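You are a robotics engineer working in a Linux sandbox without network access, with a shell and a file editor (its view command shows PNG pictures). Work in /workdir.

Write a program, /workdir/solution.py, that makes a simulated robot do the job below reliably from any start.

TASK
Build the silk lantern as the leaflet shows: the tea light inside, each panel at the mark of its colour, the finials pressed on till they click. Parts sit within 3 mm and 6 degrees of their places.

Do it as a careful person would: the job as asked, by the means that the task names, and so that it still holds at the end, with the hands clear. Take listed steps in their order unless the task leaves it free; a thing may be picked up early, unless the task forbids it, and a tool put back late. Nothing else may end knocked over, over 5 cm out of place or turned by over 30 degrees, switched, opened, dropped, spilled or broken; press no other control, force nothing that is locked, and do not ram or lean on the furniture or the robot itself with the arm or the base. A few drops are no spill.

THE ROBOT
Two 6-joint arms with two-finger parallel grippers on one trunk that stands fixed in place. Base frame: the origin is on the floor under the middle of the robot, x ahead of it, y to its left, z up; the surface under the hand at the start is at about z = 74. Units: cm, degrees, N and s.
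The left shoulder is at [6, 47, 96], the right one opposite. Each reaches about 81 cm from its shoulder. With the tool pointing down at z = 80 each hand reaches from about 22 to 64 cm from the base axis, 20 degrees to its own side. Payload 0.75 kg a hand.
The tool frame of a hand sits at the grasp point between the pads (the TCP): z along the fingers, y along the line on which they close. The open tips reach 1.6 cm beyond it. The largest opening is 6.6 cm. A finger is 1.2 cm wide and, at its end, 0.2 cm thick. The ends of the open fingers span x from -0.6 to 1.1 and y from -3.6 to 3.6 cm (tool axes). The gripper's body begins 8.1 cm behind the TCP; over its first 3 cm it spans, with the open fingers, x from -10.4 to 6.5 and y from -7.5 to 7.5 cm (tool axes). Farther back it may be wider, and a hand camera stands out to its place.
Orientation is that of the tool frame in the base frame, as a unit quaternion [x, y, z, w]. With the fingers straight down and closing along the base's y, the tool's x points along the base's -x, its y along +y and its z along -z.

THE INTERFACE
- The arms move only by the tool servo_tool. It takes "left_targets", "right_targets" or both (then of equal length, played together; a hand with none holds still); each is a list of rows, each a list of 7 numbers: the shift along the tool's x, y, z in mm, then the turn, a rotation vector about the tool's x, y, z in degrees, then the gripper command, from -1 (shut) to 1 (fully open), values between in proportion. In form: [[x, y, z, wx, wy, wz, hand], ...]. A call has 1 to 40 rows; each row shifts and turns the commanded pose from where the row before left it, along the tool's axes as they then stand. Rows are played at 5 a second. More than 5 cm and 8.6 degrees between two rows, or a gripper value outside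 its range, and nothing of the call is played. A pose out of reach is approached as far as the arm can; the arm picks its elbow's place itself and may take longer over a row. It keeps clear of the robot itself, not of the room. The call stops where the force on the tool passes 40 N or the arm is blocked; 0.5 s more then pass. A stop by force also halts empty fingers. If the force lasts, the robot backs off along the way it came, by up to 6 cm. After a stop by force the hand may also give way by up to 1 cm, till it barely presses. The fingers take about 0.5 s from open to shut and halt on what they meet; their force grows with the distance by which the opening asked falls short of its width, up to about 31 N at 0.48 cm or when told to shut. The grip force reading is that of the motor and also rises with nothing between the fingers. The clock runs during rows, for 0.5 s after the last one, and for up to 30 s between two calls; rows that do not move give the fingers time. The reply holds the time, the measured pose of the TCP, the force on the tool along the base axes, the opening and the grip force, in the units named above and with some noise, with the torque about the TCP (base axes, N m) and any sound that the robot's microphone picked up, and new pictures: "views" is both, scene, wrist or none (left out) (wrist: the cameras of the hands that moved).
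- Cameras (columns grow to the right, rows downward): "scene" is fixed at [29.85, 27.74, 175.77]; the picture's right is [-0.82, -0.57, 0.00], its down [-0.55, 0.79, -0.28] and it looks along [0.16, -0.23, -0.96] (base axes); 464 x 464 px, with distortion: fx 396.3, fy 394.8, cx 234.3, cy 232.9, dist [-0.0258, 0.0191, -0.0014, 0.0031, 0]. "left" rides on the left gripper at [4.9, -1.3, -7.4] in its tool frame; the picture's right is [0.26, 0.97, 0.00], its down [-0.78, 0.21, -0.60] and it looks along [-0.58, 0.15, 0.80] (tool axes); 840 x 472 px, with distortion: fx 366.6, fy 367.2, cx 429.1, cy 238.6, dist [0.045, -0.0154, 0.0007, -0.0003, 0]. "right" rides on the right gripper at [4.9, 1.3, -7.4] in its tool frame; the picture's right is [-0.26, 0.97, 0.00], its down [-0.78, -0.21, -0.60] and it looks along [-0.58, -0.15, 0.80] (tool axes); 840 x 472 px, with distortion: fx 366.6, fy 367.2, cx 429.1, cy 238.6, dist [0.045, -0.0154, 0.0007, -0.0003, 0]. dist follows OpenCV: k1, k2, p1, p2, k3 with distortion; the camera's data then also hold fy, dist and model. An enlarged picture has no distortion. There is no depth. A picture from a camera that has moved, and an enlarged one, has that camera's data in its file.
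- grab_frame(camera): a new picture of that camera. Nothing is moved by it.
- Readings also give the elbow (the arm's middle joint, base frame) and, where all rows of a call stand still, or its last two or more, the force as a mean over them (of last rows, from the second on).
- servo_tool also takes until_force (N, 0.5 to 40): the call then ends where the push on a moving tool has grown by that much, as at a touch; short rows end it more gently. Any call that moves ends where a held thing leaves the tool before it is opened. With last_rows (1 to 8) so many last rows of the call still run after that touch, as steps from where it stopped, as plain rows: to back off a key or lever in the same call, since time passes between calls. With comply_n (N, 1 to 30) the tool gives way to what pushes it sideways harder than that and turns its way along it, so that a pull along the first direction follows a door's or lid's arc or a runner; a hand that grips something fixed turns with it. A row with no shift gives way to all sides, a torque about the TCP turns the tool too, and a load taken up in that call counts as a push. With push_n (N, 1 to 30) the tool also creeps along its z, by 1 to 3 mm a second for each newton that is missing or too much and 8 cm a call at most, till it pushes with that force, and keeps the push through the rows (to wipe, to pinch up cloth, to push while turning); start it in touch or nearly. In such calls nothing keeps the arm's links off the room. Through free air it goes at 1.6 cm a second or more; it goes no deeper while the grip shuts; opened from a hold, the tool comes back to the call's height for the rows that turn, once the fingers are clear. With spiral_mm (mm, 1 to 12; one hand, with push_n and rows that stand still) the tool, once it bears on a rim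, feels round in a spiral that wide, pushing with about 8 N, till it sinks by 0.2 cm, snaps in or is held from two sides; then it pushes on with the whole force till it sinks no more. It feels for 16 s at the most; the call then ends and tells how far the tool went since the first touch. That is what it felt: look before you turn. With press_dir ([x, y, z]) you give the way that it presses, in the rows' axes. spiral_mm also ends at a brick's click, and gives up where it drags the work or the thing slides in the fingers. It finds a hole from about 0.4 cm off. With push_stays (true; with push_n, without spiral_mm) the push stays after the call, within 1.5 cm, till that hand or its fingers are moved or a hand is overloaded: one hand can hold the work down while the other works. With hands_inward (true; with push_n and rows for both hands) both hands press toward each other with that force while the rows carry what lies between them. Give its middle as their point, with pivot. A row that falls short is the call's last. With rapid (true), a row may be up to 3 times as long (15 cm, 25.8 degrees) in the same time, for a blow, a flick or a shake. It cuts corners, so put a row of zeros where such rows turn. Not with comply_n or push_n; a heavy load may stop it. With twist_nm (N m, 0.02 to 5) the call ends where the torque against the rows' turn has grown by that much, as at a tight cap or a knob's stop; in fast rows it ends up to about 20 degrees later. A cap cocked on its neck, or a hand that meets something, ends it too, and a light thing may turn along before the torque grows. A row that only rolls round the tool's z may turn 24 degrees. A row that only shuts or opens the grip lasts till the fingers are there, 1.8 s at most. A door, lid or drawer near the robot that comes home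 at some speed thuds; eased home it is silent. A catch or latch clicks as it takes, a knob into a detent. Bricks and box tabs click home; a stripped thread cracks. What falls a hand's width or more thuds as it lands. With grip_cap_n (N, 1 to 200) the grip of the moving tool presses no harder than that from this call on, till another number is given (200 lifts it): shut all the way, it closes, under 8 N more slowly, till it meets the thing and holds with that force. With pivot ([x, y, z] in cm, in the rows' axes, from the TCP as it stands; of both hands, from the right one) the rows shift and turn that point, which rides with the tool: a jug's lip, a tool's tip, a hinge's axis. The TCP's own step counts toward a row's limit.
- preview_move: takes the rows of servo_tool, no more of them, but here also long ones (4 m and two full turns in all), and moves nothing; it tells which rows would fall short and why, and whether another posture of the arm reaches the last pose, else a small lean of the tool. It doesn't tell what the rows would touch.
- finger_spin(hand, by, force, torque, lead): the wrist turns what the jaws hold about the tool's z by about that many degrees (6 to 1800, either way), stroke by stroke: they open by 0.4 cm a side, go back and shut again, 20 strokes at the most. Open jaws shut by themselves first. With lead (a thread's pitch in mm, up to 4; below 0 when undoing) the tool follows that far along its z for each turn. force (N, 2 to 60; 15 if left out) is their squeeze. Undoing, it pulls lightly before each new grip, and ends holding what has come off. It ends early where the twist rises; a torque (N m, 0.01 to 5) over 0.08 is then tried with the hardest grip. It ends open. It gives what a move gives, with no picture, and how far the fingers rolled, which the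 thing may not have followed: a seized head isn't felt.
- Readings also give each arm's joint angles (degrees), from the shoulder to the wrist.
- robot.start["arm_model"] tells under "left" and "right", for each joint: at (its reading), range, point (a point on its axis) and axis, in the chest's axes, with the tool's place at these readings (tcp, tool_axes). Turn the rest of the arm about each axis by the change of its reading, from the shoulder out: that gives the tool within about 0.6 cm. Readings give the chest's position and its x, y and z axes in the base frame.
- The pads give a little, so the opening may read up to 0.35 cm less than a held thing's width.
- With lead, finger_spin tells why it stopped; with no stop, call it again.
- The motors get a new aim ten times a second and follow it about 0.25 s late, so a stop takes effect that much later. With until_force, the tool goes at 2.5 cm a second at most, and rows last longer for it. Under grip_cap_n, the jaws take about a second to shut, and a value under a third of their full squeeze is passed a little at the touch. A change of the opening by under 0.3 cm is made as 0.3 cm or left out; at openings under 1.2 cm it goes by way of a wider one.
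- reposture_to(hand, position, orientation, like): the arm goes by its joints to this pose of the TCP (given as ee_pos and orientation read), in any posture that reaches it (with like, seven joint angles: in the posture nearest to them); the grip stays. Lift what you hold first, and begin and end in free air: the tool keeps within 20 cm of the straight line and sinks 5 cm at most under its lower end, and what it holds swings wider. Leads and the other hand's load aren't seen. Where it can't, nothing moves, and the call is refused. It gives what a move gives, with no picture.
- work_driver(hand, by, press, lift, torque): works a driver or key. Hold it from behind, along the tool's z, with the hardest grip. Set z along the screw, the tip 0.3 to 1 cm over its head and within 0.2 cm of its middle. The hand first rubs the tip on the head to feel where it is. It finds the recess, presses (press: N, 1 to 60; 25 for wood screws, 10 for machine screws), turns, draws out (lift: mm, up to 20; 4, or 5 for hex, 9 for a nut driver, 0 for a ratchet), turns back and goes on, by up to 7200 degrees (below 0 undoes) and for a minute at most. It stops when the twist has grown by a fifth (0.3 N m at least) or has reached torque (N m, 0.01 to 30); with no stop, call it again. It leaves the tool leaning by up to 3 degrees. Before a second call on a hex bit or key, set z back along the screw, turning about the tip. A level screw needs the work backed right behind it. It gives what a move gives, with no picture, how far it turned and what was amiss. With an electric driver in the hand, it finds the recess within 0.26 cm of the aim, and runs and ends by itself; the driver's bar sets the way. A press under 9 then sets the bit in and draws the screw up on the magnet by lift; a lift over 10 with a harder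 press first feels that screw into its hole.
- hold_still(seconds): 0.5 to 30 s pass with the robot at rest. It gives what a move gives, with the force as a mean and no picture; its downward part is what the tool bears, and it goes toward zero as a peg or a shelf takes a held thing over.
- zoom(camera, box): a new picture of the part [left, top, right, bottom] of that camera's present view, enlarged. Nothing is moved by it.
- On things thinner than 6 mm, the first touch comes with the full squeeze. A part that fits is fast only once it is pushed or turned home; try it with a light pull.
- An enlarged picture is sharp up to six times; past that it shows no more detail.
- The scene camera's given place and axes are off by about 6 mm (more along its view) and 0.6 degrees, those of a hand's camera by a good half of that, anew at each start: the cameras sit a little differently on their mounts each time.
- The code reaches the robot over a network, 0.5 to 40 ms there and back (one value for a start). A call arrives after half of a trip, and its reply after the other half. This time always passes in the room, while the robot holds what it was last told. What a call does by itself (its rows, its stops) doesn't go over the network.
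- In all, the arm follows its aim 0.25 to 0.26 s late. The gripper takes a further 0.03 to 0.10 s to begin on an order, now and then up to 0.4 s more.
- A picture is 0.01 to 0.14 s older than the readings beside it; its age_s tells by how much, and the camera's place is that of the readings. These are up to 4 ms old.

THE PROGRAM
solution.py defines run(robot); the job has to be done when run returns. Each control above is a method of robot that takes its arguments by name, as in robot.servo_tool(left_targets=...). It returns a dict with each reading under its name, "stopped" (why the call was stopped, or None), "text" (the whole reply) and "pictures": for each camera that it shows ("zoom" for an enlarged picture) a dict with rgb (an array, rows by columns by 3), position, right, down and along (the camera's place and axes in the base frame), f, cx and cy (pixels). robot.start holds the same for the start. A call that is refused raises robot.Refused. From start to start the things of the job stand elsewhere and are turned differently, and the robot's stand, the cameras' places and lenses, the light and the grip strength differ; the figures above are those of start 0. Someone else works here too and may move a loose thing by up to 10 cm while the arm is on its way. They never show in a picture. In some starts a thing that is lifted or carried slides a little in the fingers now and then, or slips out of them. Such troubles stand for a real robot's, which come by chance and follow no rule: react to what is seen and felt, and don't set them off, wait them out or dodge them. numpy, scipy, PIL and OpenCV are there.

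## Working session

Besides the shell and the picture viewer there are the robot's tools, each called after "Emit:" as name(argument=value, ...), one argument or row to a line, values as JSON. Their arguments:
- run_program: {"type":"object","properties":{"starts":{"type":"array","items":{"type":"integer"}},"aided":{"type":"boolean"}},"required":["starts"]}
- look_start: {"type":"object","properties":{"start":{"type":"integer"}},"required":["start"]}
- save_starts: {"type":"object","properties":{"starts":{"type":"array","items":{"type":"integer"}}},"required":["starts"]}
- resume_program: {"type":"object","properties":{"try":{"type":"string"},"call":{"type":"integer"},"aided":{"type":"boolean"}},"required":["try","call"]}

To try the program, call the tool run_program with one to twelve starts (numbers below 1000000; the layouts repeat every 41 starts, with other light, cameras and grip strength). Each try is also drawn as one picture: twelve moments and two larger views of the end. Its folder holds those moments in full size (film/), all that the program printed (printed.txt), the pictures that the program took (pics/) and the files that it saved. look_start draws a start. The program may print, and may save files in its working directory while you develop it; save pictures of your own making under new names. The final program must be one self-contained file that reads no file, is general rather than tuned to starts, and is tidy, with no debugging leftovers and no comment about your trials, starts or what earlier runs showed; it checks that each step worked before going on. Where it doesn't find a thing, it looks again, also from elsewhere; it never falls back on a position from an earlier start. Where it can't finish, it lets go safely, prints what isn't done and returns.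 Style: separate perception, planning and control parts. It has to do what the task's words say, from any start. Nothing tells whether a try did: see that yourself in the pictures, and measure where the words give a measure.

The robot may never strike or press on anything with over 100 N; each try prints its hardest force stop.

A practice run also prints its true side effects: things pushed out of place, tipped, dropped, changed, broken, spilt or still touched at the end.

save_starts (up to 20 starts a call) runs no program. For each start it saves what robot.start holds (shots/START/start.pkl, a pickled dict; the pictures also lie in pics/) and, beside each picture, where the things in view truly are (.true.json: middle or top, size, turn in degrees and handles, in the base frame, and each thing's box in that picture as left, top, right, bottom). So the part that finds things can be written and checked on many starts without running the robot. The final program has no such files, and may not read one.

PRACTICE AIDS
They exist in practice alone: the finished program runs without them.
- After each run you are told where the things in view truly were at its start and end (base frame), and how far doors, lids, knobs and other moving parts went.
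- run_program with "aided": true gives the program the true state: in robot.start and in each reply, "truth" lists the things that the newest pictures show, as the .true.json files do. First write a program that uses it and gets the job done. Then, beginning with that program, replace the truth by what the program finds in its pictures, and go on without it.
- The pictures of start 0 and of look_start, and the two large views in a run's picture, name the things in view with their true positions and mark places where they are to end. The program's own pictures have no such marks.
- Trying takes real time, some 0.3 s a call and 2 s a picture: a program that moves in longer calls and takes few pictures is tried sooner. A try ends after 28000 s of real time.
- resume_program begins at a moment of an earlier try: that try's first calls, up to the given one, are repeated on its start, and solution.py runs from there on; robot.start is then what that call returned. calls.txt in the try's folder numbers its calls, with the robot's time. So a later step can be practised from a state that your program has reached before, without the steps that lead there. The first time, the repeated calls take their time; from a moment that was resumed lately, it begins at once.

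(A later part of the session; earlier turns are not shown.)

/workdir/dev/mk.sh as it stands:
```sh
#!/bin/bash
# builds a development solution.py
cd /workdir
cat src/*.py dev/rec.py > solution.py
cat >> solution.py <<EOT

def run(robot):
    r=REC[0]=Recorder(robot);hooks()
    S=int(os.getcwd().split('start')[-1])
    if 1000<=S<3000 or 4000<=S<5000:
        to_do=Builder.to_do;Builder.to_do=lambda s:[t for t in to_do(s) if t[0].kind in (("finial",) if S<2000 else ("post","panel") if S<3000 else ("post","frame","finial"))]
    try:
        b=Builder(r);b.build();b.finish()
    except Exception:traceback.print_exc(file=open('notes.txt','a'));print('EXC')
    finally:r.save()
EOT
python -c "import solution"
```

View /workdir/tmp/a.png

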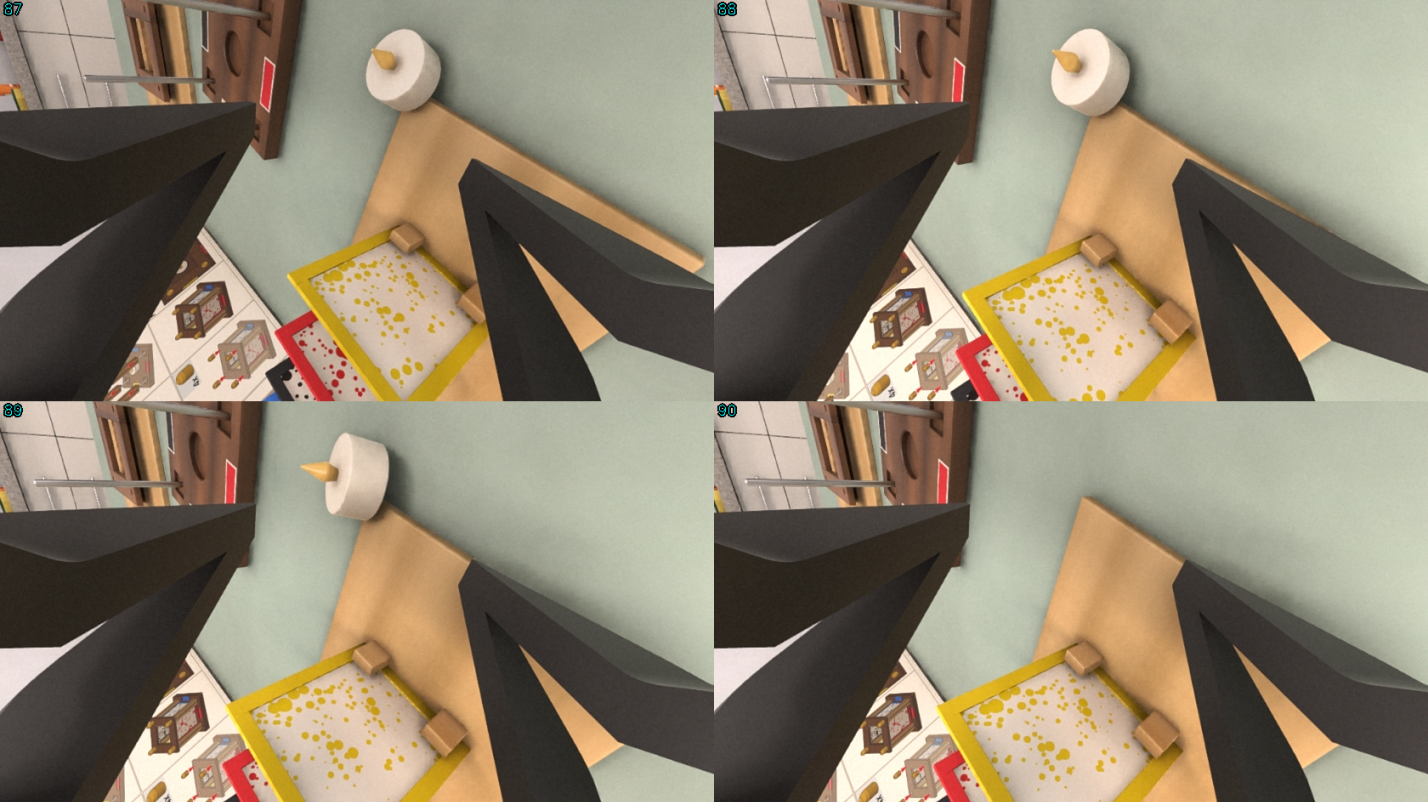

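```bash
cd /workdir && cp -r src tmp/src_041 && for r in runs/039_*; do rm -rf $r/raw_*.png $r/fit_*.jpg $r/pics; done; bash dev/mk.sh; df -h . | tail -1
```

```text
/dev/vda        252G   58G   25G  71% /
```

Emit:
run_program(
  starts=[7028,7029,7030,7031,7032,7033,7034,7035,7036,7037,7038,7039],
)

```text
start 7028: the program ran to its end; ended at 1565 s after 966 calls; force stops 0; side effects: none; picture: runs/041_start7028/film.png
truly, at the start (base frame, cm): lantern base middle [45.1, 0.0, 80.3], turned 106.0 degrees; grooved post middle [47.3, -17.8, 79.5], turned -90.0 degrees; grooved post middle [53.8, -17.8, 79.5], turned -90.0 degrees; grooved post middle [47.3, -23.8, 79.5], turned -90.0 degrees; grooved post middle [53.8, -23.8, 79.5], turned -90.0 degrees; battery tea light middle [31.4, 18.9, 76.7], turned -40.0 degrees; red silk panel middle [45.5, 21.6, 79.3], turned -105.0 degrees; blue silk panel middle [56.1, 18.8, 79.3], turned -105.0 degrees; black silk panel middle [50.8, 20.2, 79.3], turned -105.0 degrees; yellow silk panel middle [40.2, 23.0, 79.3], turned -105.0 degrees; lantern top frame middle [36.0, -25.2, 76.4], turned -90.0 degrees; gold finial middle [50.5, -28.4, 75.8], turned -177.0 degrees; gold finial middle [55.2, -31.0, 75.8], turned -91.0 degrees; gold finial middle [52.5, -38.3, 75.0], turned -153.0 degrees; gold finial middle [53.6, -34.5, 75.8], turned 90.0 degrees; post board middle [42.8, -25.3, 75.2], turned -90.0 degrees
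truly, at the end (base frame, cm): lantern base middle [33.1, -0.2, 80.3], turned 89.0 degrees; grooved post middle [28.2, 4.8, 80.1], turned -1.0 degrees; grooved post middle [28.0, -5.1, 80.1], turned -1.0 degrees; grooved post middle [38.2, 4.8, 80.1], turned -91.0 degrees; grooved post middle [38.1, -5.2, 80.1], turned 180.0 degrees; battery tea light middle [33.1, -0.2, 77.1], turned 118.0 degrees; red silk panel middle [38.2, -0.2, 80.3], turned 89.0 degrees; blue silk panel middle [33.2, 4.8, 80.3], turned -1.0 degrees; black silk panel middle [28.1, -0.1, 80.3], turned -91.0 degrees; yellow silk panel middle [33.0, -5.2, 80.3], turned 179.0 degrees; lantern top frame middle [33.2, -0.2, 85.3], turned 179.0 degrees; gold finial middle [28.2, 4.9, 86.8], turned -31.0 degrees; gold finial middle [38.1, -5.3, 86.8], turned -54.0 degrees; gold finial middle [38.2, 4.7, 86.8], turned -17.0 degrees; gold finial middle [28.1, -5.1, 86.8], turned 109.0 degrees; post board middle [42.8, -25.3, 75.2], turned -90.0 degrees
The lantern is built.
calls 966 pictures 206 t 1564.8 real 2982 s, in calls 2051 s

start 7029: the program ran to its end; ended at 1753 s after 1041 calls; force stops 0; side effects: none; picture: runs/041_start7029/film.png
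truly, at the start (base frame, cm): lantern base middle [49.9, -0.1, 80.3], turned 15.0 degrees; grooved post middle [46.6, -16.0, 79.5], turned -85.0 degrees; grooved post middle [53.1, -15.5, 79.5], turned -85.0 degrees; grooved post middle [47.1, -22.0, 79.5], turned -85.0 degrees; grooved post middle [53.6, -21.4, 79.5], turned -85.0 degrees; battery tea light middle [37.7, 31.3, 76.7], turned -58.0 degrees; red silk panel middle [46.4, 23.2, 79.3], turned -100.0 degrees; blue silk panel middle [57.2, 21.3, 79.3], turned -100.0 degrees; black silk panel middle [51.8, 22.3, 79.3], turned -100.0 degrees; yellow silk panel middle [41.0, 24.2, 79.3], turned -100.0 degrees; lantern top frame middle [36.0, -24.4, 76.4], turned -85.0 degrees; gold finial middle [50.7, -29.9, 75.8], turned 51.0 degrees; gold finial middle [55.8, -27.1, 75.8], turned 180.0 degrees; gold finial middle [43.9, -38.4, 75.0], turned -6.0 degrees; gold finial middle [54.3, -32.1, 75.8], turned 95.0 degrees; panel board middle [46.5, 23.2, 75.3], turned -100.0 degrees
truly, at the end (base frame, cm): lantern base middle [33.1, 3.7, 80.3], turned -22.0 degrees; grooved post middle [30.3, 10.1, 80.1], turned -112.0 degrees; grooved post middle [26.6, 0.9, 80.1], turned -22.0 degrees; grooved post middle [39.7, 6.4, 80.1], turned -111.0 degrees; battery tea light middle [33.1, 3.7, 77.1], turned 57.0 degrees; blue silk panel middle [37.7, 1.7, 80.3], turned -112.0 degrees; black silk panel middle [35.0, 8.2, 80.3], turned -22.0 degrees; lantern top frame middle [33.1, 3.6, 85.3], turned 158.0 degrees; gold finial middle [30.4, 10.2, 86.8], turned 175.0 degrees; gold finial middle [26.6, 0.9, 86.8], turned 162.0 degrees; gold finial middle [39.6, 6.4, 86.8], turned 124.0 degrees; gold finial middle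 [35.9, -2.9, 86.8], turned 162.0 degrees; post board middle [42.8, -23.8, 75.2], turned -85.0 degrees; panel board middle [46.5, 23.2, 75.3], turned -100.0 degrees
Trouble: the finial is not where it was
The lantern is built.
calls 1041 pictures 223 t 1753.3 real 3134 s, in calls 2193 s

start 7030: the program ran to its end; ended at 1576 s after 915 calls; force stops 0; side effects: none; picture: runs/041_start7030/film.png
truly, at the start (base frame, cm): lantern base middle [51.7, 3.3, 80.3], turned -63.0 degrees; grooved post middle [49.6, -14.7, 79.5], turned -91.0 degrees; grooved post middle [56.1, -14.8, 79.5], turned -91.0 degrees; grooved post middle [49.5, -20.7, 79.5], turned -91.0 degrees; grooved post middle [56.0, -20.8, 79.5], turned -91.0 degrees; battery tea light middle [35.0, 25.1, 76.7], turned 96.0 degrees; red silk panel middle [45.7, 25.7, 79.3], turned -77.0 degrees; blue silk panel middle [56.4, 28.2, 79.3], turned -77.0 degrees; black silk panel middle [51.0, 26.9, 79.3], turned -77.0 degrees; yellow silk panel middle [40.3, 24.4, 79.3], turned -77.0 degrees; lantern top frame middle [38.1, -21.9, 76.4], turned -91.0 degrees; gold finial middle [51.5, -27.2, 75.8], turned 22.0 degrees; gold finial middle [55.6, -26.5, 75.8], turned 89.0 degrees; gold finial middle [46.5, -31.1, 75.8], turned 9.0 degrees; gold finial middle [55.9, -30.3, 75.8], turned -159.0 degrees; panel board middle [45.8, 25.7, 75.3], turned -77.0 degrees
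truly, at the end (base frame, cm): lantern base middle [34.8, 5.9, 80.3], turned -95.0 degrees; grooved post middle [29.4, 1.5, 80.2], turned 86.0 degrees; grooved post middle [40.3, 10.5, 80.2], turned -94.0 degrees; grooved post middle [39.4, 0.5, 80.1], turned 175.0 degrees; battery tea light middle [34.9, 5.9, 77.1], turned -161.0 degrees; blue silk panel middle [34.3, 1.0, 80.3], turned -6.0 degrees; black silk panel middle [39.8, 5.5, 80.3], turned -96.0 degrees; yellow silk panel middle [35.3, 11.0, 80.3], turned -6.0 degrees; lantern top frame middle [34.8, 5.9, 85.3], turned 175.0 degrees; gold finial middle [30.3, 11.4, 86.8], turned 135.0 degrees; gold finial middle [29.4, 1.4, 86.8], turned 115.0 degrees; gold finial middle [40.3, 10.4, 86.8], turned -17.0 degrees; gold finial middle [39.3, 0.5, 86.8], turned -175.0 degrees; panel board middle [45.8, 25.7, 75.3], turned -77.0 degrees; post board middle [44.8, -22.2, 75.2], turned -91.0 degrees
Trouble: the finial is not where it was
The lantern is built.
calls 915 pictures 211 t 1575.5 real 2975 s, in calls 2054 s

start 7031: the program ran to its end; ended at 1595 s after 945 calls; force stops 0; side effects: none; picture: runs/041_start7031/film.png
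truly, at the start (base frame, cm): lantern base middle [46.8, 2.7, 80.3], turned 31.0 degrees; grooved post middle [50.3, -15.6, 79.5], turned -97.0 degrees; grooved post middle [56.7, -16.4, 79.5], turned -97.0 degrees; grooved post middle [49.5, -21.6, 79.5], turned -97.0 degrees; grooved post middle [56.0, -22.4, 79.5], turned -97.0 degrees; battery tea light middle [34.8, 20.2, 76.7], turned 138.0 degrees; red silk panel middle [46.2, 25.2, 79.3], turned -81.0 degrees; blue silk panel middle [57.0, 26.9, 79.3], turned -81.0 degrees; black silk panel middle [51.6, 26.1, 79.3], turned -81.0 degrees; yellow silk panel middle [40.7, 24.4, 79.3], turned -81.0 degrees; lantern top frame middle [38.1, -21.7, 76.4], turned -97.0 degrees; gold finial middle [49.3, -27.3, 75.8], turned 83.0 degrees; gold finial middle [53.9, -32.0, 75.8], turned -106.0 degrees; gold finial middle [48.8, -37.7, 75.0], turned -139.0 degrees; gold finial middle [54.1, -38.4, 75.0], turned 107.0 degrees; post board middle [44.9, -22.5, 75.2], turned -97.0 degrees
truly, at the end (base frame, cm): lantern base middle [33.2, 6.2, 80.3], turned -7.0 degrees; grooved post middle [28.8, 11.8, 80.1], turned -7.0 degrees; grooved post middle [27.6, 1.8, 80.1], turned -97.0 degrees; grooved post middle [38.8, 10.6, 80.1], turned -97.0 degrees; battery tea light middle [33.2, 6.2, 77.1], turned -69.0 degrees; red silk panel middle [32.6, 1.2, 80.3], turned -7.0 degrees; blue silk panel middle [38.2, 5.6, 80.3], turned -97.0 degrees; black silk panel middle [33.8, 11.2, 80.3], turned -7.0 degrees; lantern top frame middle [33.2, 6.1, 85.3], turned 173.0 degrees; gold finial middle [38.7, 10.6, 86.8], turned 179.0 degrees; gold finial middle [28.8, 11.7, 86.8], turned -107.0 degrees; gold finial middle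 [37.6, 0.6, 86.8], turned -16.0 degrees; gold finial middle [27.7, 1.8, 86.8], turned 118.0 degrees; panel board middle [46.2, 25.3, 75.3], turned -81.0 degrees; post board middle [44.9, -22.5, 75.2], turned -97.0 degrees
The lantern is built.
calls 945 pictures 217 t 1594.9 real 2953 s, in calls 2058 s

start 7032: the program ran to its end; ended at 1772 s after 1128 calls; force stops 0; side effects: none; picture: runs/041_start7032/film.png
truly, at the start (base frame, cm): lantern base middle [40.4, 4.5, 80.3], turned -176.0 degrees; grooved post middle [47.4, -9.9, 79.5], turned -87.0 degrees; grooved post middle [53.9, -9.6, 79.5], turned -87.0 degrees; grooved post middle [47.7, -15.9, 79.5], turned -87.0 degrees; grooved post middle [54.2, -15.6, 79.5], turned -87.0 degrees; battery tea light middle [34.7, 25.3, 76.7], turned 114.0 degrees; red silk panel middle [46.4, 31.7, 79.3], turned -88.0 degrees; blue silk panel middle [57.4, 32.0, 79.3], turned -88.0 degrees; black silk panel middle [51.9, 31.9, 79.3], turned -88.0 degrees; yellow silk panel middle [40.9, 31.5, 79.3], turned -88.0 degrees; lantern top frame middle [36.5, -18.0, 76.4], turned -87.0 degrees; gold finial middle [48.5, -21.6, 75.8], turned 93.0 degrees; gold finial middle [56.6, -22.0, 75.8], turned 6.0 degrees; gold finial middle [47.8, -27.2, 75.8], turned 13.0 degrees; gold finial middle [54.5, -26.3, 75.8], turned 93.0 degrees; panel board middle [46.5, 31.7, 75.3], turned -88.0 degrees
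truly, at the end (base frame, cm): lantern base middle [33.1, 4.9, 80.3], turned 178.0 degrees; grooved post middle [28.2, 10.0, 80.1], turned -91.0 degrees; grooved post middle [27.9, 0.0, 80.1], turned -91.0 degrees; grooved post middle [38.2, 9.7, 80.1], turned -89.0 degrees; grooved post middle [37.9, -0.3, 80.1], turned -2.0 degrees; battery tea light middle [33.1, 4.9, 77.1], turned -106.0 degrees; red silk panel middle [33.2, 9.8, 80.3], turned -2.0 degrees; black silk panel middle [33.0, -0.1, 80.3], turned -2.0 degrees; yellow silk panel middle [38.1, 4.7, 80.3], turned 88.0 degrees; lantern top frame middle [33.1, 4.8, 85.3], turned 178.0 degrees; gold finial middle [28.2, 10.0, 86.8], turned 70.0 degrees; gold finial middle [28.0, 0.0, 86.8], turned 81.0 degrees; gold finial middle [38.2, 9.7, 86.8], turned 123.0 degrees; gold finial middle [38.0, -0.3, 86.8], turned 124.0 degrees; panel board middle [46.5, 31.7, 75.3], turned -88.0 degrees; post board middle [43.3, -17.6, 75.2], turned -87.0 degrees
The lantern is built.
calls 1128 pictures 226 t 1772.5 real 3332 s, in calls 2431 s

start 7033: the program ran to its end; ended at 1727 s after 1089 calls; force stops 0; side effects: none; picture: runs/041_start7033/film.png
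truly, at the start (base frame, cm): lantern base middle [44.1, 11.6, 80.3], turned 103.0 degrees; grooved post middle [48.8, -5.9, 79.5], turned -89.0 degrees; grooved post middle [55.3, -5.8, 79.5], turned -89.0 degrees; grooved post middle [48.9, -11.9, 79.5], turned -89.0 degrees; grooved post middle [55.4, -11.8, 79.5], turned -89.0 degrees; battery tea light middle [34.8, 27.3, 76.7], turned -136.0 degrees; red silk panel middle [46.7, 35.3, 79.3], turned -84.0 degrees; blue silk panel middle [57.6, 36.4, 79.3], turned -84.0 degrees; black silk panel middle [52.2, 35.8, 79.3], turned -84.0 degrees; yellow silk panel middle [41.2, 34.7, 79.3], turned -84.0 degrees; lantern top frame middle [37.6, -13.5, 76.4], turned -89.0 degrees; gold finial middle [49.5, -17.5, 75.8], turned 91.0 degrees; gold finial middle [55.3, -17.5, 75.8], turned 91.0 degrees; gold finial middle [47.1, -23.9, 75.8], turned 155.0 degrees; gold finial middle [52.4, -23.2, 75.8], turned 59.0 degrees; post board middle [44.4, -13.4, 75.2], turned -89.0 degrees
truly, at the end (base frame, cm): lantern base middle [32.7, 6.6, 80.3], turned 91.0 degrees; grooved post middle [37.8, 1.7, 80.1], turned 2.0 degrees; grooved post middle [27.8, 1.4, 80.1], turned 1.0 degrees; grooved post middle [37.6, 11.6, 80.1], turned -89.0 degrees; grooved post middle [27.6, 11.4, 80.1], turned 1.0 degrees; battery tea light middle [32.7, 6.6, 77.1], turned 4.0 degrees; red silk panel middle [37.7, 6.7, 80.3], turned 91.0 degrees; blue silk panel middle [32.6, 11.6, 80.3], turned 1.0 degrees; yellow silk panel middle [32.9, 1.5, 80.3], turned -178.0 degrees; lantern top frame middle [32.7, 6.5, 85.3], turned 1.0 degrees; gold finial middle [27.6, 11.4, 86.8], turned 96.0 degrees; gold finial middle [27.8, 1.4, 86.8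], turned 117.0 degrees; gold finial middle [37.6, 11.7, 86.8], turned -102.0 degrees; gold finial middle [37.8, 1.7, 86.8], turned 89.0 degrees; panel board middle [46.7, 35.3, 75.3], turned -84.0 degrees; post board middle [44.4, -13.5, 75.2], turned -89.0 degrees
The lantern is built.
calls 1089 pictures 229 t 1726.8 real 3246 s, in calls 2309 s

start 7034: the program ran to its end; ended at 1651 s after 983 calls; force stops 0; side effects: none; picture: runs/041_start7034/film.png
truly, at the start (base frame, cm): lantern base middle [42.9, 5.6, 80.3], turned -20.0 degrees; grooved post middle [54.6, -14.0, 79.5], turned -97.0 degrees; grooved post middle [61.0, -14.8, 79.5], turned -97.0 degrees; grooved post middle [53.8, -19.9, 79.5], turned -97.0 degrees; grooved post middle [60.3, -20.7, 79.5], turned -97.0 degrees; battery tea light middle [38.6, 30.7, 76.7], turned -1.0 degrees; red silk panel middle [50.9, 26.9, 79.3], turned -95.0 degrees; blue silk panel middle [61.9, 26.0, 79.3], turned -95.0 degrees; black silk panel middle [56.4, 26.5, 79.3], turned -95.0 degrees; yellow silk panel middle [45.4, 27.4, 79.3], turned -95.0 degrees; lantern top frame middle [42.4, -20.0, 76.4], turned -97.0 degrees; gold finial middle [53.6, -25.6, 75.8], turned 83.0 degrees; gold finial middle [59.4, -26.4, 75.8], turned 83.0 degrees; gold finial middle [51.1, -31.8, 75.8], turned 49.0 degrees; gold finial middle [58.7, -31.3, 75.8], turned 83.0 degrees; post board middle [49.2, -20.8, 75.2], turned -97.0 degrees
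truly, at the end (base frame, cm): lantern base middle [38.9, 1.5, 80.3], turned -8.0 degrees; grooved post middle [33.3, -2.8, 80.1], turned -8.0 degrees; grooved post middle [44.6, 5.7, 80.1], turned -98.0 degrees; grooved post middle [43.1, -4.2, 80.1], turned -8.0 degrees; battery tea light middle [39.0, 1.5, 77.1], turned 85.0 degrees; red silk panel middle [38.2, -3.5, 80.3], turned 172.0 degrees; blue silk panel middle [43.8, 0.7, 80.3], turned -98.0 degrees; black silk panel middle [39.6, 6.4, 80.3], turned -9.0 degrees; lantern top frame middle [38.9, 1.5, 85.3], turned 172.0 degrees; gold finial middle [34.7, 7.2, 86.8], turned 179.0 degrees; gold finial middle [33.3, -2.7, 86.8], turned 135.0 degrees; gold finial middle [44.6, 5.7, 86.8], turned 161.0 degrees; gold finial middle [43.2, -4.2, 86.8], turned 117.0 degrees; panel board middle [50.9, 27.0, 75.3], turned -95.0 degrees; post board middle [49.1, -20.9, 75.2], turned -97.0 degrees
The lantern is built.
calls 983 pictures 215 t 1650.9 real 3058 s, in calls 2129 s

start 7035: the program ran to its end; ended at 1834 s after 1090 calls; force stops 0; side effects: none; picture: runs/041_start7035/film.png
truly, at the start (base frame, cm): lantern base middle [54.5, 9.4, 80.3], turned -137.0 degrees; grooved post middle [54.5, -8.0, 79.5], turned -90.0 degrees; grooved post middle [61.0, -8.0, 79.5], turned -90.0 degrees; grooved post middle [54.5, -14.0, 79.5], turned -90.0 degrees; grooved post middle [61.0, -14.0, 79.5], turned -90.0 degrees; battery tea light middle [35.0, 32.8, 76.5], turned 114.0 degrees; red silk panel middle [50.4, 32.7, 79.3], turned -107.0 degrees; blue silk panel middle [60.9, 29.4, 79.3], turned -107.0 degrees; black silk panel middle [55.7, 31.1, 79.3], turned -107.0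 degrees; yellow silk panel middle [45.2, 34.3, 79.3], turned -107.0 degrees; lantern top frame middle [43.2, -15.5, 76.4], turned -90.0 degrees; gold finial middle [55.0, -19.7, 75.8], turned 90.0 degrees; gold finial middle [63.4, -21.3, 75.8], turned -166.0 degrees; gold finial middle [54.4, -28.9, 74.9], turned 177.0 degrees; gold finial middle [62.9, -28.7, 74.9], turned -160.0 degrees; panel board middle [50.6, 32.6, 75.3], turned -107.0 degrees
truly, at the end (base frame, cm): lantern base middle [39.7, 8.3, 80.3], turned -64.0 degrees; grooved post middle [46.4, 6.1, 80.1], turned -64.0 degrees; grooved post middle [37.4, 1.6, 80.1], turned 26.0 degrees; grooved post middle [41.9, 15.0, 80.1], turned -64.0 degrees; grooved post middle [33.0, 10.6, 80.1], turned -64.0 degrees; battery tea light middle [39.8, 8.3, 77.1], turned 17.0 degrees; red silk panel middle [35.2, 6.1, 80.3], turned 116.0 degrees; blue silk panel middle [42.0, 3.9, 80.3], turned 26.0 degrees; black silk panel middle [44.2, 10.5, 80.3], turned 117.0 degrees; yellow silk panel middle [37.5, 12.8, 80.3], turned 26.0 degrees; lantern top frame middle [39.7, 8.3, 85.3], turned -154.0 degrees; gold finial middle [42.0, 15.0, 86.8], turned 164.0 degrees; gold finial middle [46.4, 6.1, 86.8], turned -150.0 degrees; gold finial middle [33.0, 10.6, 86.8], turned -63.0 degrees; gold finial middle [37.5, 1.6, 86.8], turned 117.0 degrees; panel board middle [50.6, 32.6, 75.3], turned -107.0 degrees
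Trouble: the finial is not where it was
The lantern is built.
calls 1090 pictures 230 t 1834.0 real 3303 s, in calls 2329 s

start 7036: the program ran to its end; ended at 1835 s after 1123 calls; force stops 0; side effects: none; picture: runs/041_start7036/film.png
truly, at the start (base frame, cm): lantern base middle [48.4, 12.1, 80.3], turned 97.0 degrees; grooved post middle [46.6, -4.4, 79.5], turned -96.0 degrees; grooved post middle [53.0, -5.2, 79.5], turned -96.0 degrees; grooved post middle [45.9, -10.4, 79.5], turned -96.0 degrees; grooved post middle [52.4, -11.1, 79.5], turned -96.0 degrees; battery tea light middle [28.4, 33.6, 76.7], turned -125.0 degrees; red silk panel middle [40.9, 31.8, 79.3], turned -88.0 degrees; blue silk panel middle [51.9, 32.2, 79.3], turned -88.0 degrees; black silk panel middle [46.4, 32.0, 79.3], turned -88.0 degrees; yellow silk panel middle [35.4, 31.7, 79.3], turned -88.0 degrees; lantern top frame middle [34.5, -10.6, 76.4], turned -96.0 degrees; gold finial middle [45.8, -16.1, 75.8], turned 84.0 degrees; gold finial middle [51.5, -16.8, 75.8], turned 84.0 degrees; gold finial middle [45.2, -21.1, 75.8], turned 84.0 degrees; gold finial middle [50.6, -19.9, 75.8], turned -174.0 degrees; post board middle [41.3, -11.4, 75.2], turned -96.0 degrees
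truly, at the end (base frame, cm): lantern base middle [27.4, 10.3, 80.3], turned 90.0 degrees; grooved post middle [32.5, 15.3, 80.1], turned 180.0 degrees; grooved post middle [22.4, 5.4, 80.1], turned 180.0 degrees; grooved post middle [32.4, 5.2, 80.1], turned -91.0 degrees; grooved post middle [22.5, 15.3, 80.1], turned -91.0 degrees; battery tea light middle [27.4, 10.3, 77.1], turned -117.0 degrees; red silk panel middle [32.5, 10.2, 80.3], turned 90.0 degrees; blue silk panel middle [27.5, 15.3, 80.3], turned 180.0 degrees; yellow silk panel middle [27.4, 5.3, 80.3], turned -1.0 degrees; lantern top frame middle [27.4, 10.3, 85.3], turned -1.0 degrees; gold finial middle [22.4, 5.3, 86.8], turned 135.0 degrees; gold finial middle [22.5, 15.3, 86.8], turned 166.0 degrees; gold finial middle [32.5, 15.2, 86.8], turned 52.0 degrees; gold finial middle [32.4, 5.2, 86.8], turned -141.0 degrees; panel board middle [41.1, 31.9, 75.3], turned -88.0 degrees; post board middle [41.2, -11.4, 75.2], turned -96.0 degrees
Trouble: the finial is not where it was
The lantern is built.
calls 1123 pictures 232 t 1834.6 real 3307 s, in calls 2313 s

start 7037: the program ran to its end; ended at 1529 s after 920 calls; force stops 0; side effects: none; picture: runs/041_start7037/film.png
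truly, at the start (base frame, cm): lantern base middle [38.3, 1.7, 80.3], turned 103.0 degrees; grooved post middle [45.4, -18.2, 79.5], turned -95.0 degrees; grooved post middle [51.9, -18.8, 79.5], turned -95.0 degrees; grooved post middle [44.8, -24.2, 79.5], turned -95.0 degrees; grooved post middle [51.3, -24.8, 79.5], turned -95.0 degrees; battery tea light middle [29.3, 15.9, 76.7], turned 26.0 degrees; red silk panel middle [39.8, 21.1, 79.3], turned -86.0 degrees; blue silk panel middle [50.8, 21.9, 79.3], turned -86.0 degrees; black silk panel middle [45.3, 21.5, 79.3], turned -86.0 degrees; yellow silk panel middle [34.3, 20.7, 79.3], turned -86.0 degrees; lantern top frame middle [33.5, -24.6, 76.4], turned -95.0 degrees; gold finial middle [42.4, -31.1, 75.8], turned 108.0 degrees; gold finial middle [50.6, -30.4, 75.8], turned 85.0 degrees; gold finial middle [46.2, -35.5, 75.8], turned 125.0 degrees; gold finial middle [51.1, -34.2, 75.8], turned 158.0 degrees; panel board middle [39.9, 21.1, 75.3], turned -86.0 degrees
truly, at the end (base frame, cm): lantern base middle [29.1, 0.1, 80.3], turned 79.0 degrees; grooved post middle [25.1, 6.0, 80.1], turned -11.0 degrees; grooved post middle [23.2, -3.8, 80.1], turned 169.0 degrees; grooved post middle [34.9, 4.1, 80.1], turned 168.0 degrees; grooved post middle [33.0, -5.8, 80.1], turned 169.0 degrees; battery tea light middle [29.1, 0.1, 77.1], turned -125.0 degrees; red silk panel middle [33.9, -0.7, 80.3], turned -101.0 degrees; blue silk panel middle [30.1, 5.1, 80.3], turned -11.0 degrees; yellow silk panel middle [28.1, -4.7, 80.3], turned -12.0 degrees; lantern top frame middle [29.1, 0.1, 85.3], turned 169.0 degrees; gold finial middle [33.0, -5.8, 86.8], turned 155.0 degrees; gold finial middle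 [25.1, 6.0, 86.8], turned 48.0 degrees; gold finial middle [34.9, 4.1, 86.8], turned -84.0 degrees; gold finial middle [23.2, -3.8, 86.8], turned -19.0 degrees; post board middle [40.2, -25.2, 75.2], turned -95.0 degrees; panel board middle [39.6, 21.1, 75.3], turned -86.0 degrees
The lantern is built.
calls 920 pictures 207 t 1529.3 real 2896 s, in calls 2010 s

start 7038: the program ran to its end; ended at 1764 s after 1041 calls; force stops 0; side effects: none; picture: runs/041_start7038/film.png
truly, at the start (base frame, cm): lantern base middle [54.3, 10.8, 80.3], turned -77.0 degrees; grooved post middle [55.8, -7.8, 79.5], turned -101.0 degrees; grooved post middle [62.2, -9.1, 79.5], turned -101.0 degrees; grooved post middle [54.6, -13.7, 79.5], turned -101.0 degrees; grooved post middle [61.0, -15.0, 79.5], turned -101.0 degrees; battery tea light middle [34.7, 36.9, 76.3], turned 99.0 degrees; red silk panel middle [51.4, 33.1, 79.3], turned -78.0 degrees; blue silk panel middle [62.2, 35.5, 79.3], turned -78.0 degrees; black silk panel middle [56.8, 34.3, 79.3], turned -78.0 degrees; yellow silk panel middle [46.1, 31.9, 79.3], turned -78.0 degrees; lantern top frame middle [43.2, -13.0, 76.4], turned -101.0 degrees; gold finial middle [54.0, -19.4, 75.8], turned 79.0 degrees; gold finial middle [58.6, -18.6, 75.8], turned 151.0 degrees; gold finial middle [52.6, -22.8, 75.8], turned 12.0 degrees; gold finial middle [60.2, -27.7, 75.8], turned -86.0 degrees; panel board middle [51.6, 33.1, 75.3], turned -78.0 degrees
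truly, at the end (base frame, cm): lantern base middle [39.2, 8.7, 80.3], turned -116.0 degrees; grooved post middle [36.8, 15.3, 80.1], turned -26.0 degrees; grooved post middle [32.4, 6.3, 80.1], turned -116.0 degrees; grooved post middle [45.8, 11.0, 80.1], turned -24.0 degrees; grooved post middle [41.4, 2.0, 80.1], turned -26.0 degrees; battery tea light middle [39.2, 8.6, 77.1], turned -107.0 degrees; blue silk panel middle [36.9, 4.1, 80.3], turned -26.0 degrees; black silk panel middle [43.6, 6.4, 80.3], turned -116.0 degrees; yellow silk panel middle [41.3, 13.1, 80.3], turned 154.0 degrees; lantern top frame middle [39.1, 8.6, 85.3], turned -116.0 degrees; gold finial middle [45.8, 11.0, 86.8], turned 144.0 degrees; gold finial middle [41.5, 2.0, 86.8], turned -148.0 degrees; gold finial middle [36.8, 15.3, 86.8], turned 112.0 degrees; gold finial middle [32.5, 6.3, 86.8], turned -43.0 degrees; panel board middle [51.4, 33.1, 75.3], turned -78.0 degrees; post board middle [49.9, -14.3, 75.2], turned -101.0 degrees
Trouble: the hand met something
The lantern is built.
calls 1041 pictures 224 t 1764.3 real 3315 s, in calls 2373 s

start 7039: the program ran to its end; ended at 1688 s after 1003 calls; force stops 0; side effects: none; picture: runs/041_start7039/film.png
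truly, at the start (base frame, cm): lantern base middle [41.3, 1.6, 80.3], turned 132.0 degrees; grooved post middle [46.0, -16.9, 79.5], turned -89.0 degrees; grooved post middle [52.5, -16.8, 79.5], turned -89.0 degrees; grooved post middle [46.2, -22.9, 79.5], turned -89.0 degrees; grooved post middle [52.7, -22.7, 79.5], turned -89.0 degrees; battery tea light middle [27.9, 23.6, 76.7], turned -123.0 degrees; red silk panel middle [41.0, 22.4, 79.3], turned -89.0 degrees; blue silk panel middle [52.0, 22.7, 79.3], turned -89.0 degrees; black silk panel middle [46.5, 22.6, 79.3], turned -89.0 degrees; yellow silk panel middle [35.5, 22.3, 79.3], turned -89.0 degrees; lantern top frame middle [34.9, -24.7, 76.4], turned -89.0 degrees; gold finial middle [46.8, -28.6, 75.8], turned 91.0 degrees; gold finial middle [51.2, -28.1, 75.8], turned -32.0 degrees; gold finial middle [47.1, -37.8, 75.0], turned -135.0 degrees; gold finial middle [52.7, -33.5, 75.8], turned 91.0 degrees; panel board middle [41.1, 22.4, 75.3], turned -89.0 degrees
truly, at the end (base frame, cm): lantern base middle [30.8, 2.7, 80.3], turned 177.0 degrees; grooved post middle [26.1, 8.0, 80.1], turned -93.0 degrees; grooved post middle [25.5, -2.0, 80.1], turned 177.0 degrees; grooved post middle [36.0, 7.5, 80.1], turned -93.0 degrees; grooved post middle [35.5, -2.5, 80.1], turned 177.0 degrees; battery tea light middle [30.9, 2.8, 77.1], turned 75.0 degrees; red silk panel middle [31.1, 7.8, 80.3], turned -3.0 degrees; black silk panel middle [30.6, -2.2, 80.3], turned -3.0 degrees; yellow silk panel middle [35.8, 2.6, 80.3], turned -93.0 degrees; lantern top frame middle [30.9, 2.7, 85.3], turned 177.0 degrees; gold finial middle [36.1, 7.5, 86.8], turned -152.0 degrees; gold finial middle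 [35.6, -2.5, 86.8], turned 34.0 degrees; gold finial middle [25.6, -2.0, 86.8], turned 40.0 degrees; gold finial middle [26.1, 8.0, 86.8], turned 94.0 degrees; post board middle [41.7, -24.5, 75.2], turned -89.0 degrees; panel board middle [40.9, 22.5, 75.3], turned -88.0 degrees
Trouble: the base is not where it was
The lantern is built.
calls 1003 pictures 216 t 1688.0 real 3091 s, in calls 2131 s
```

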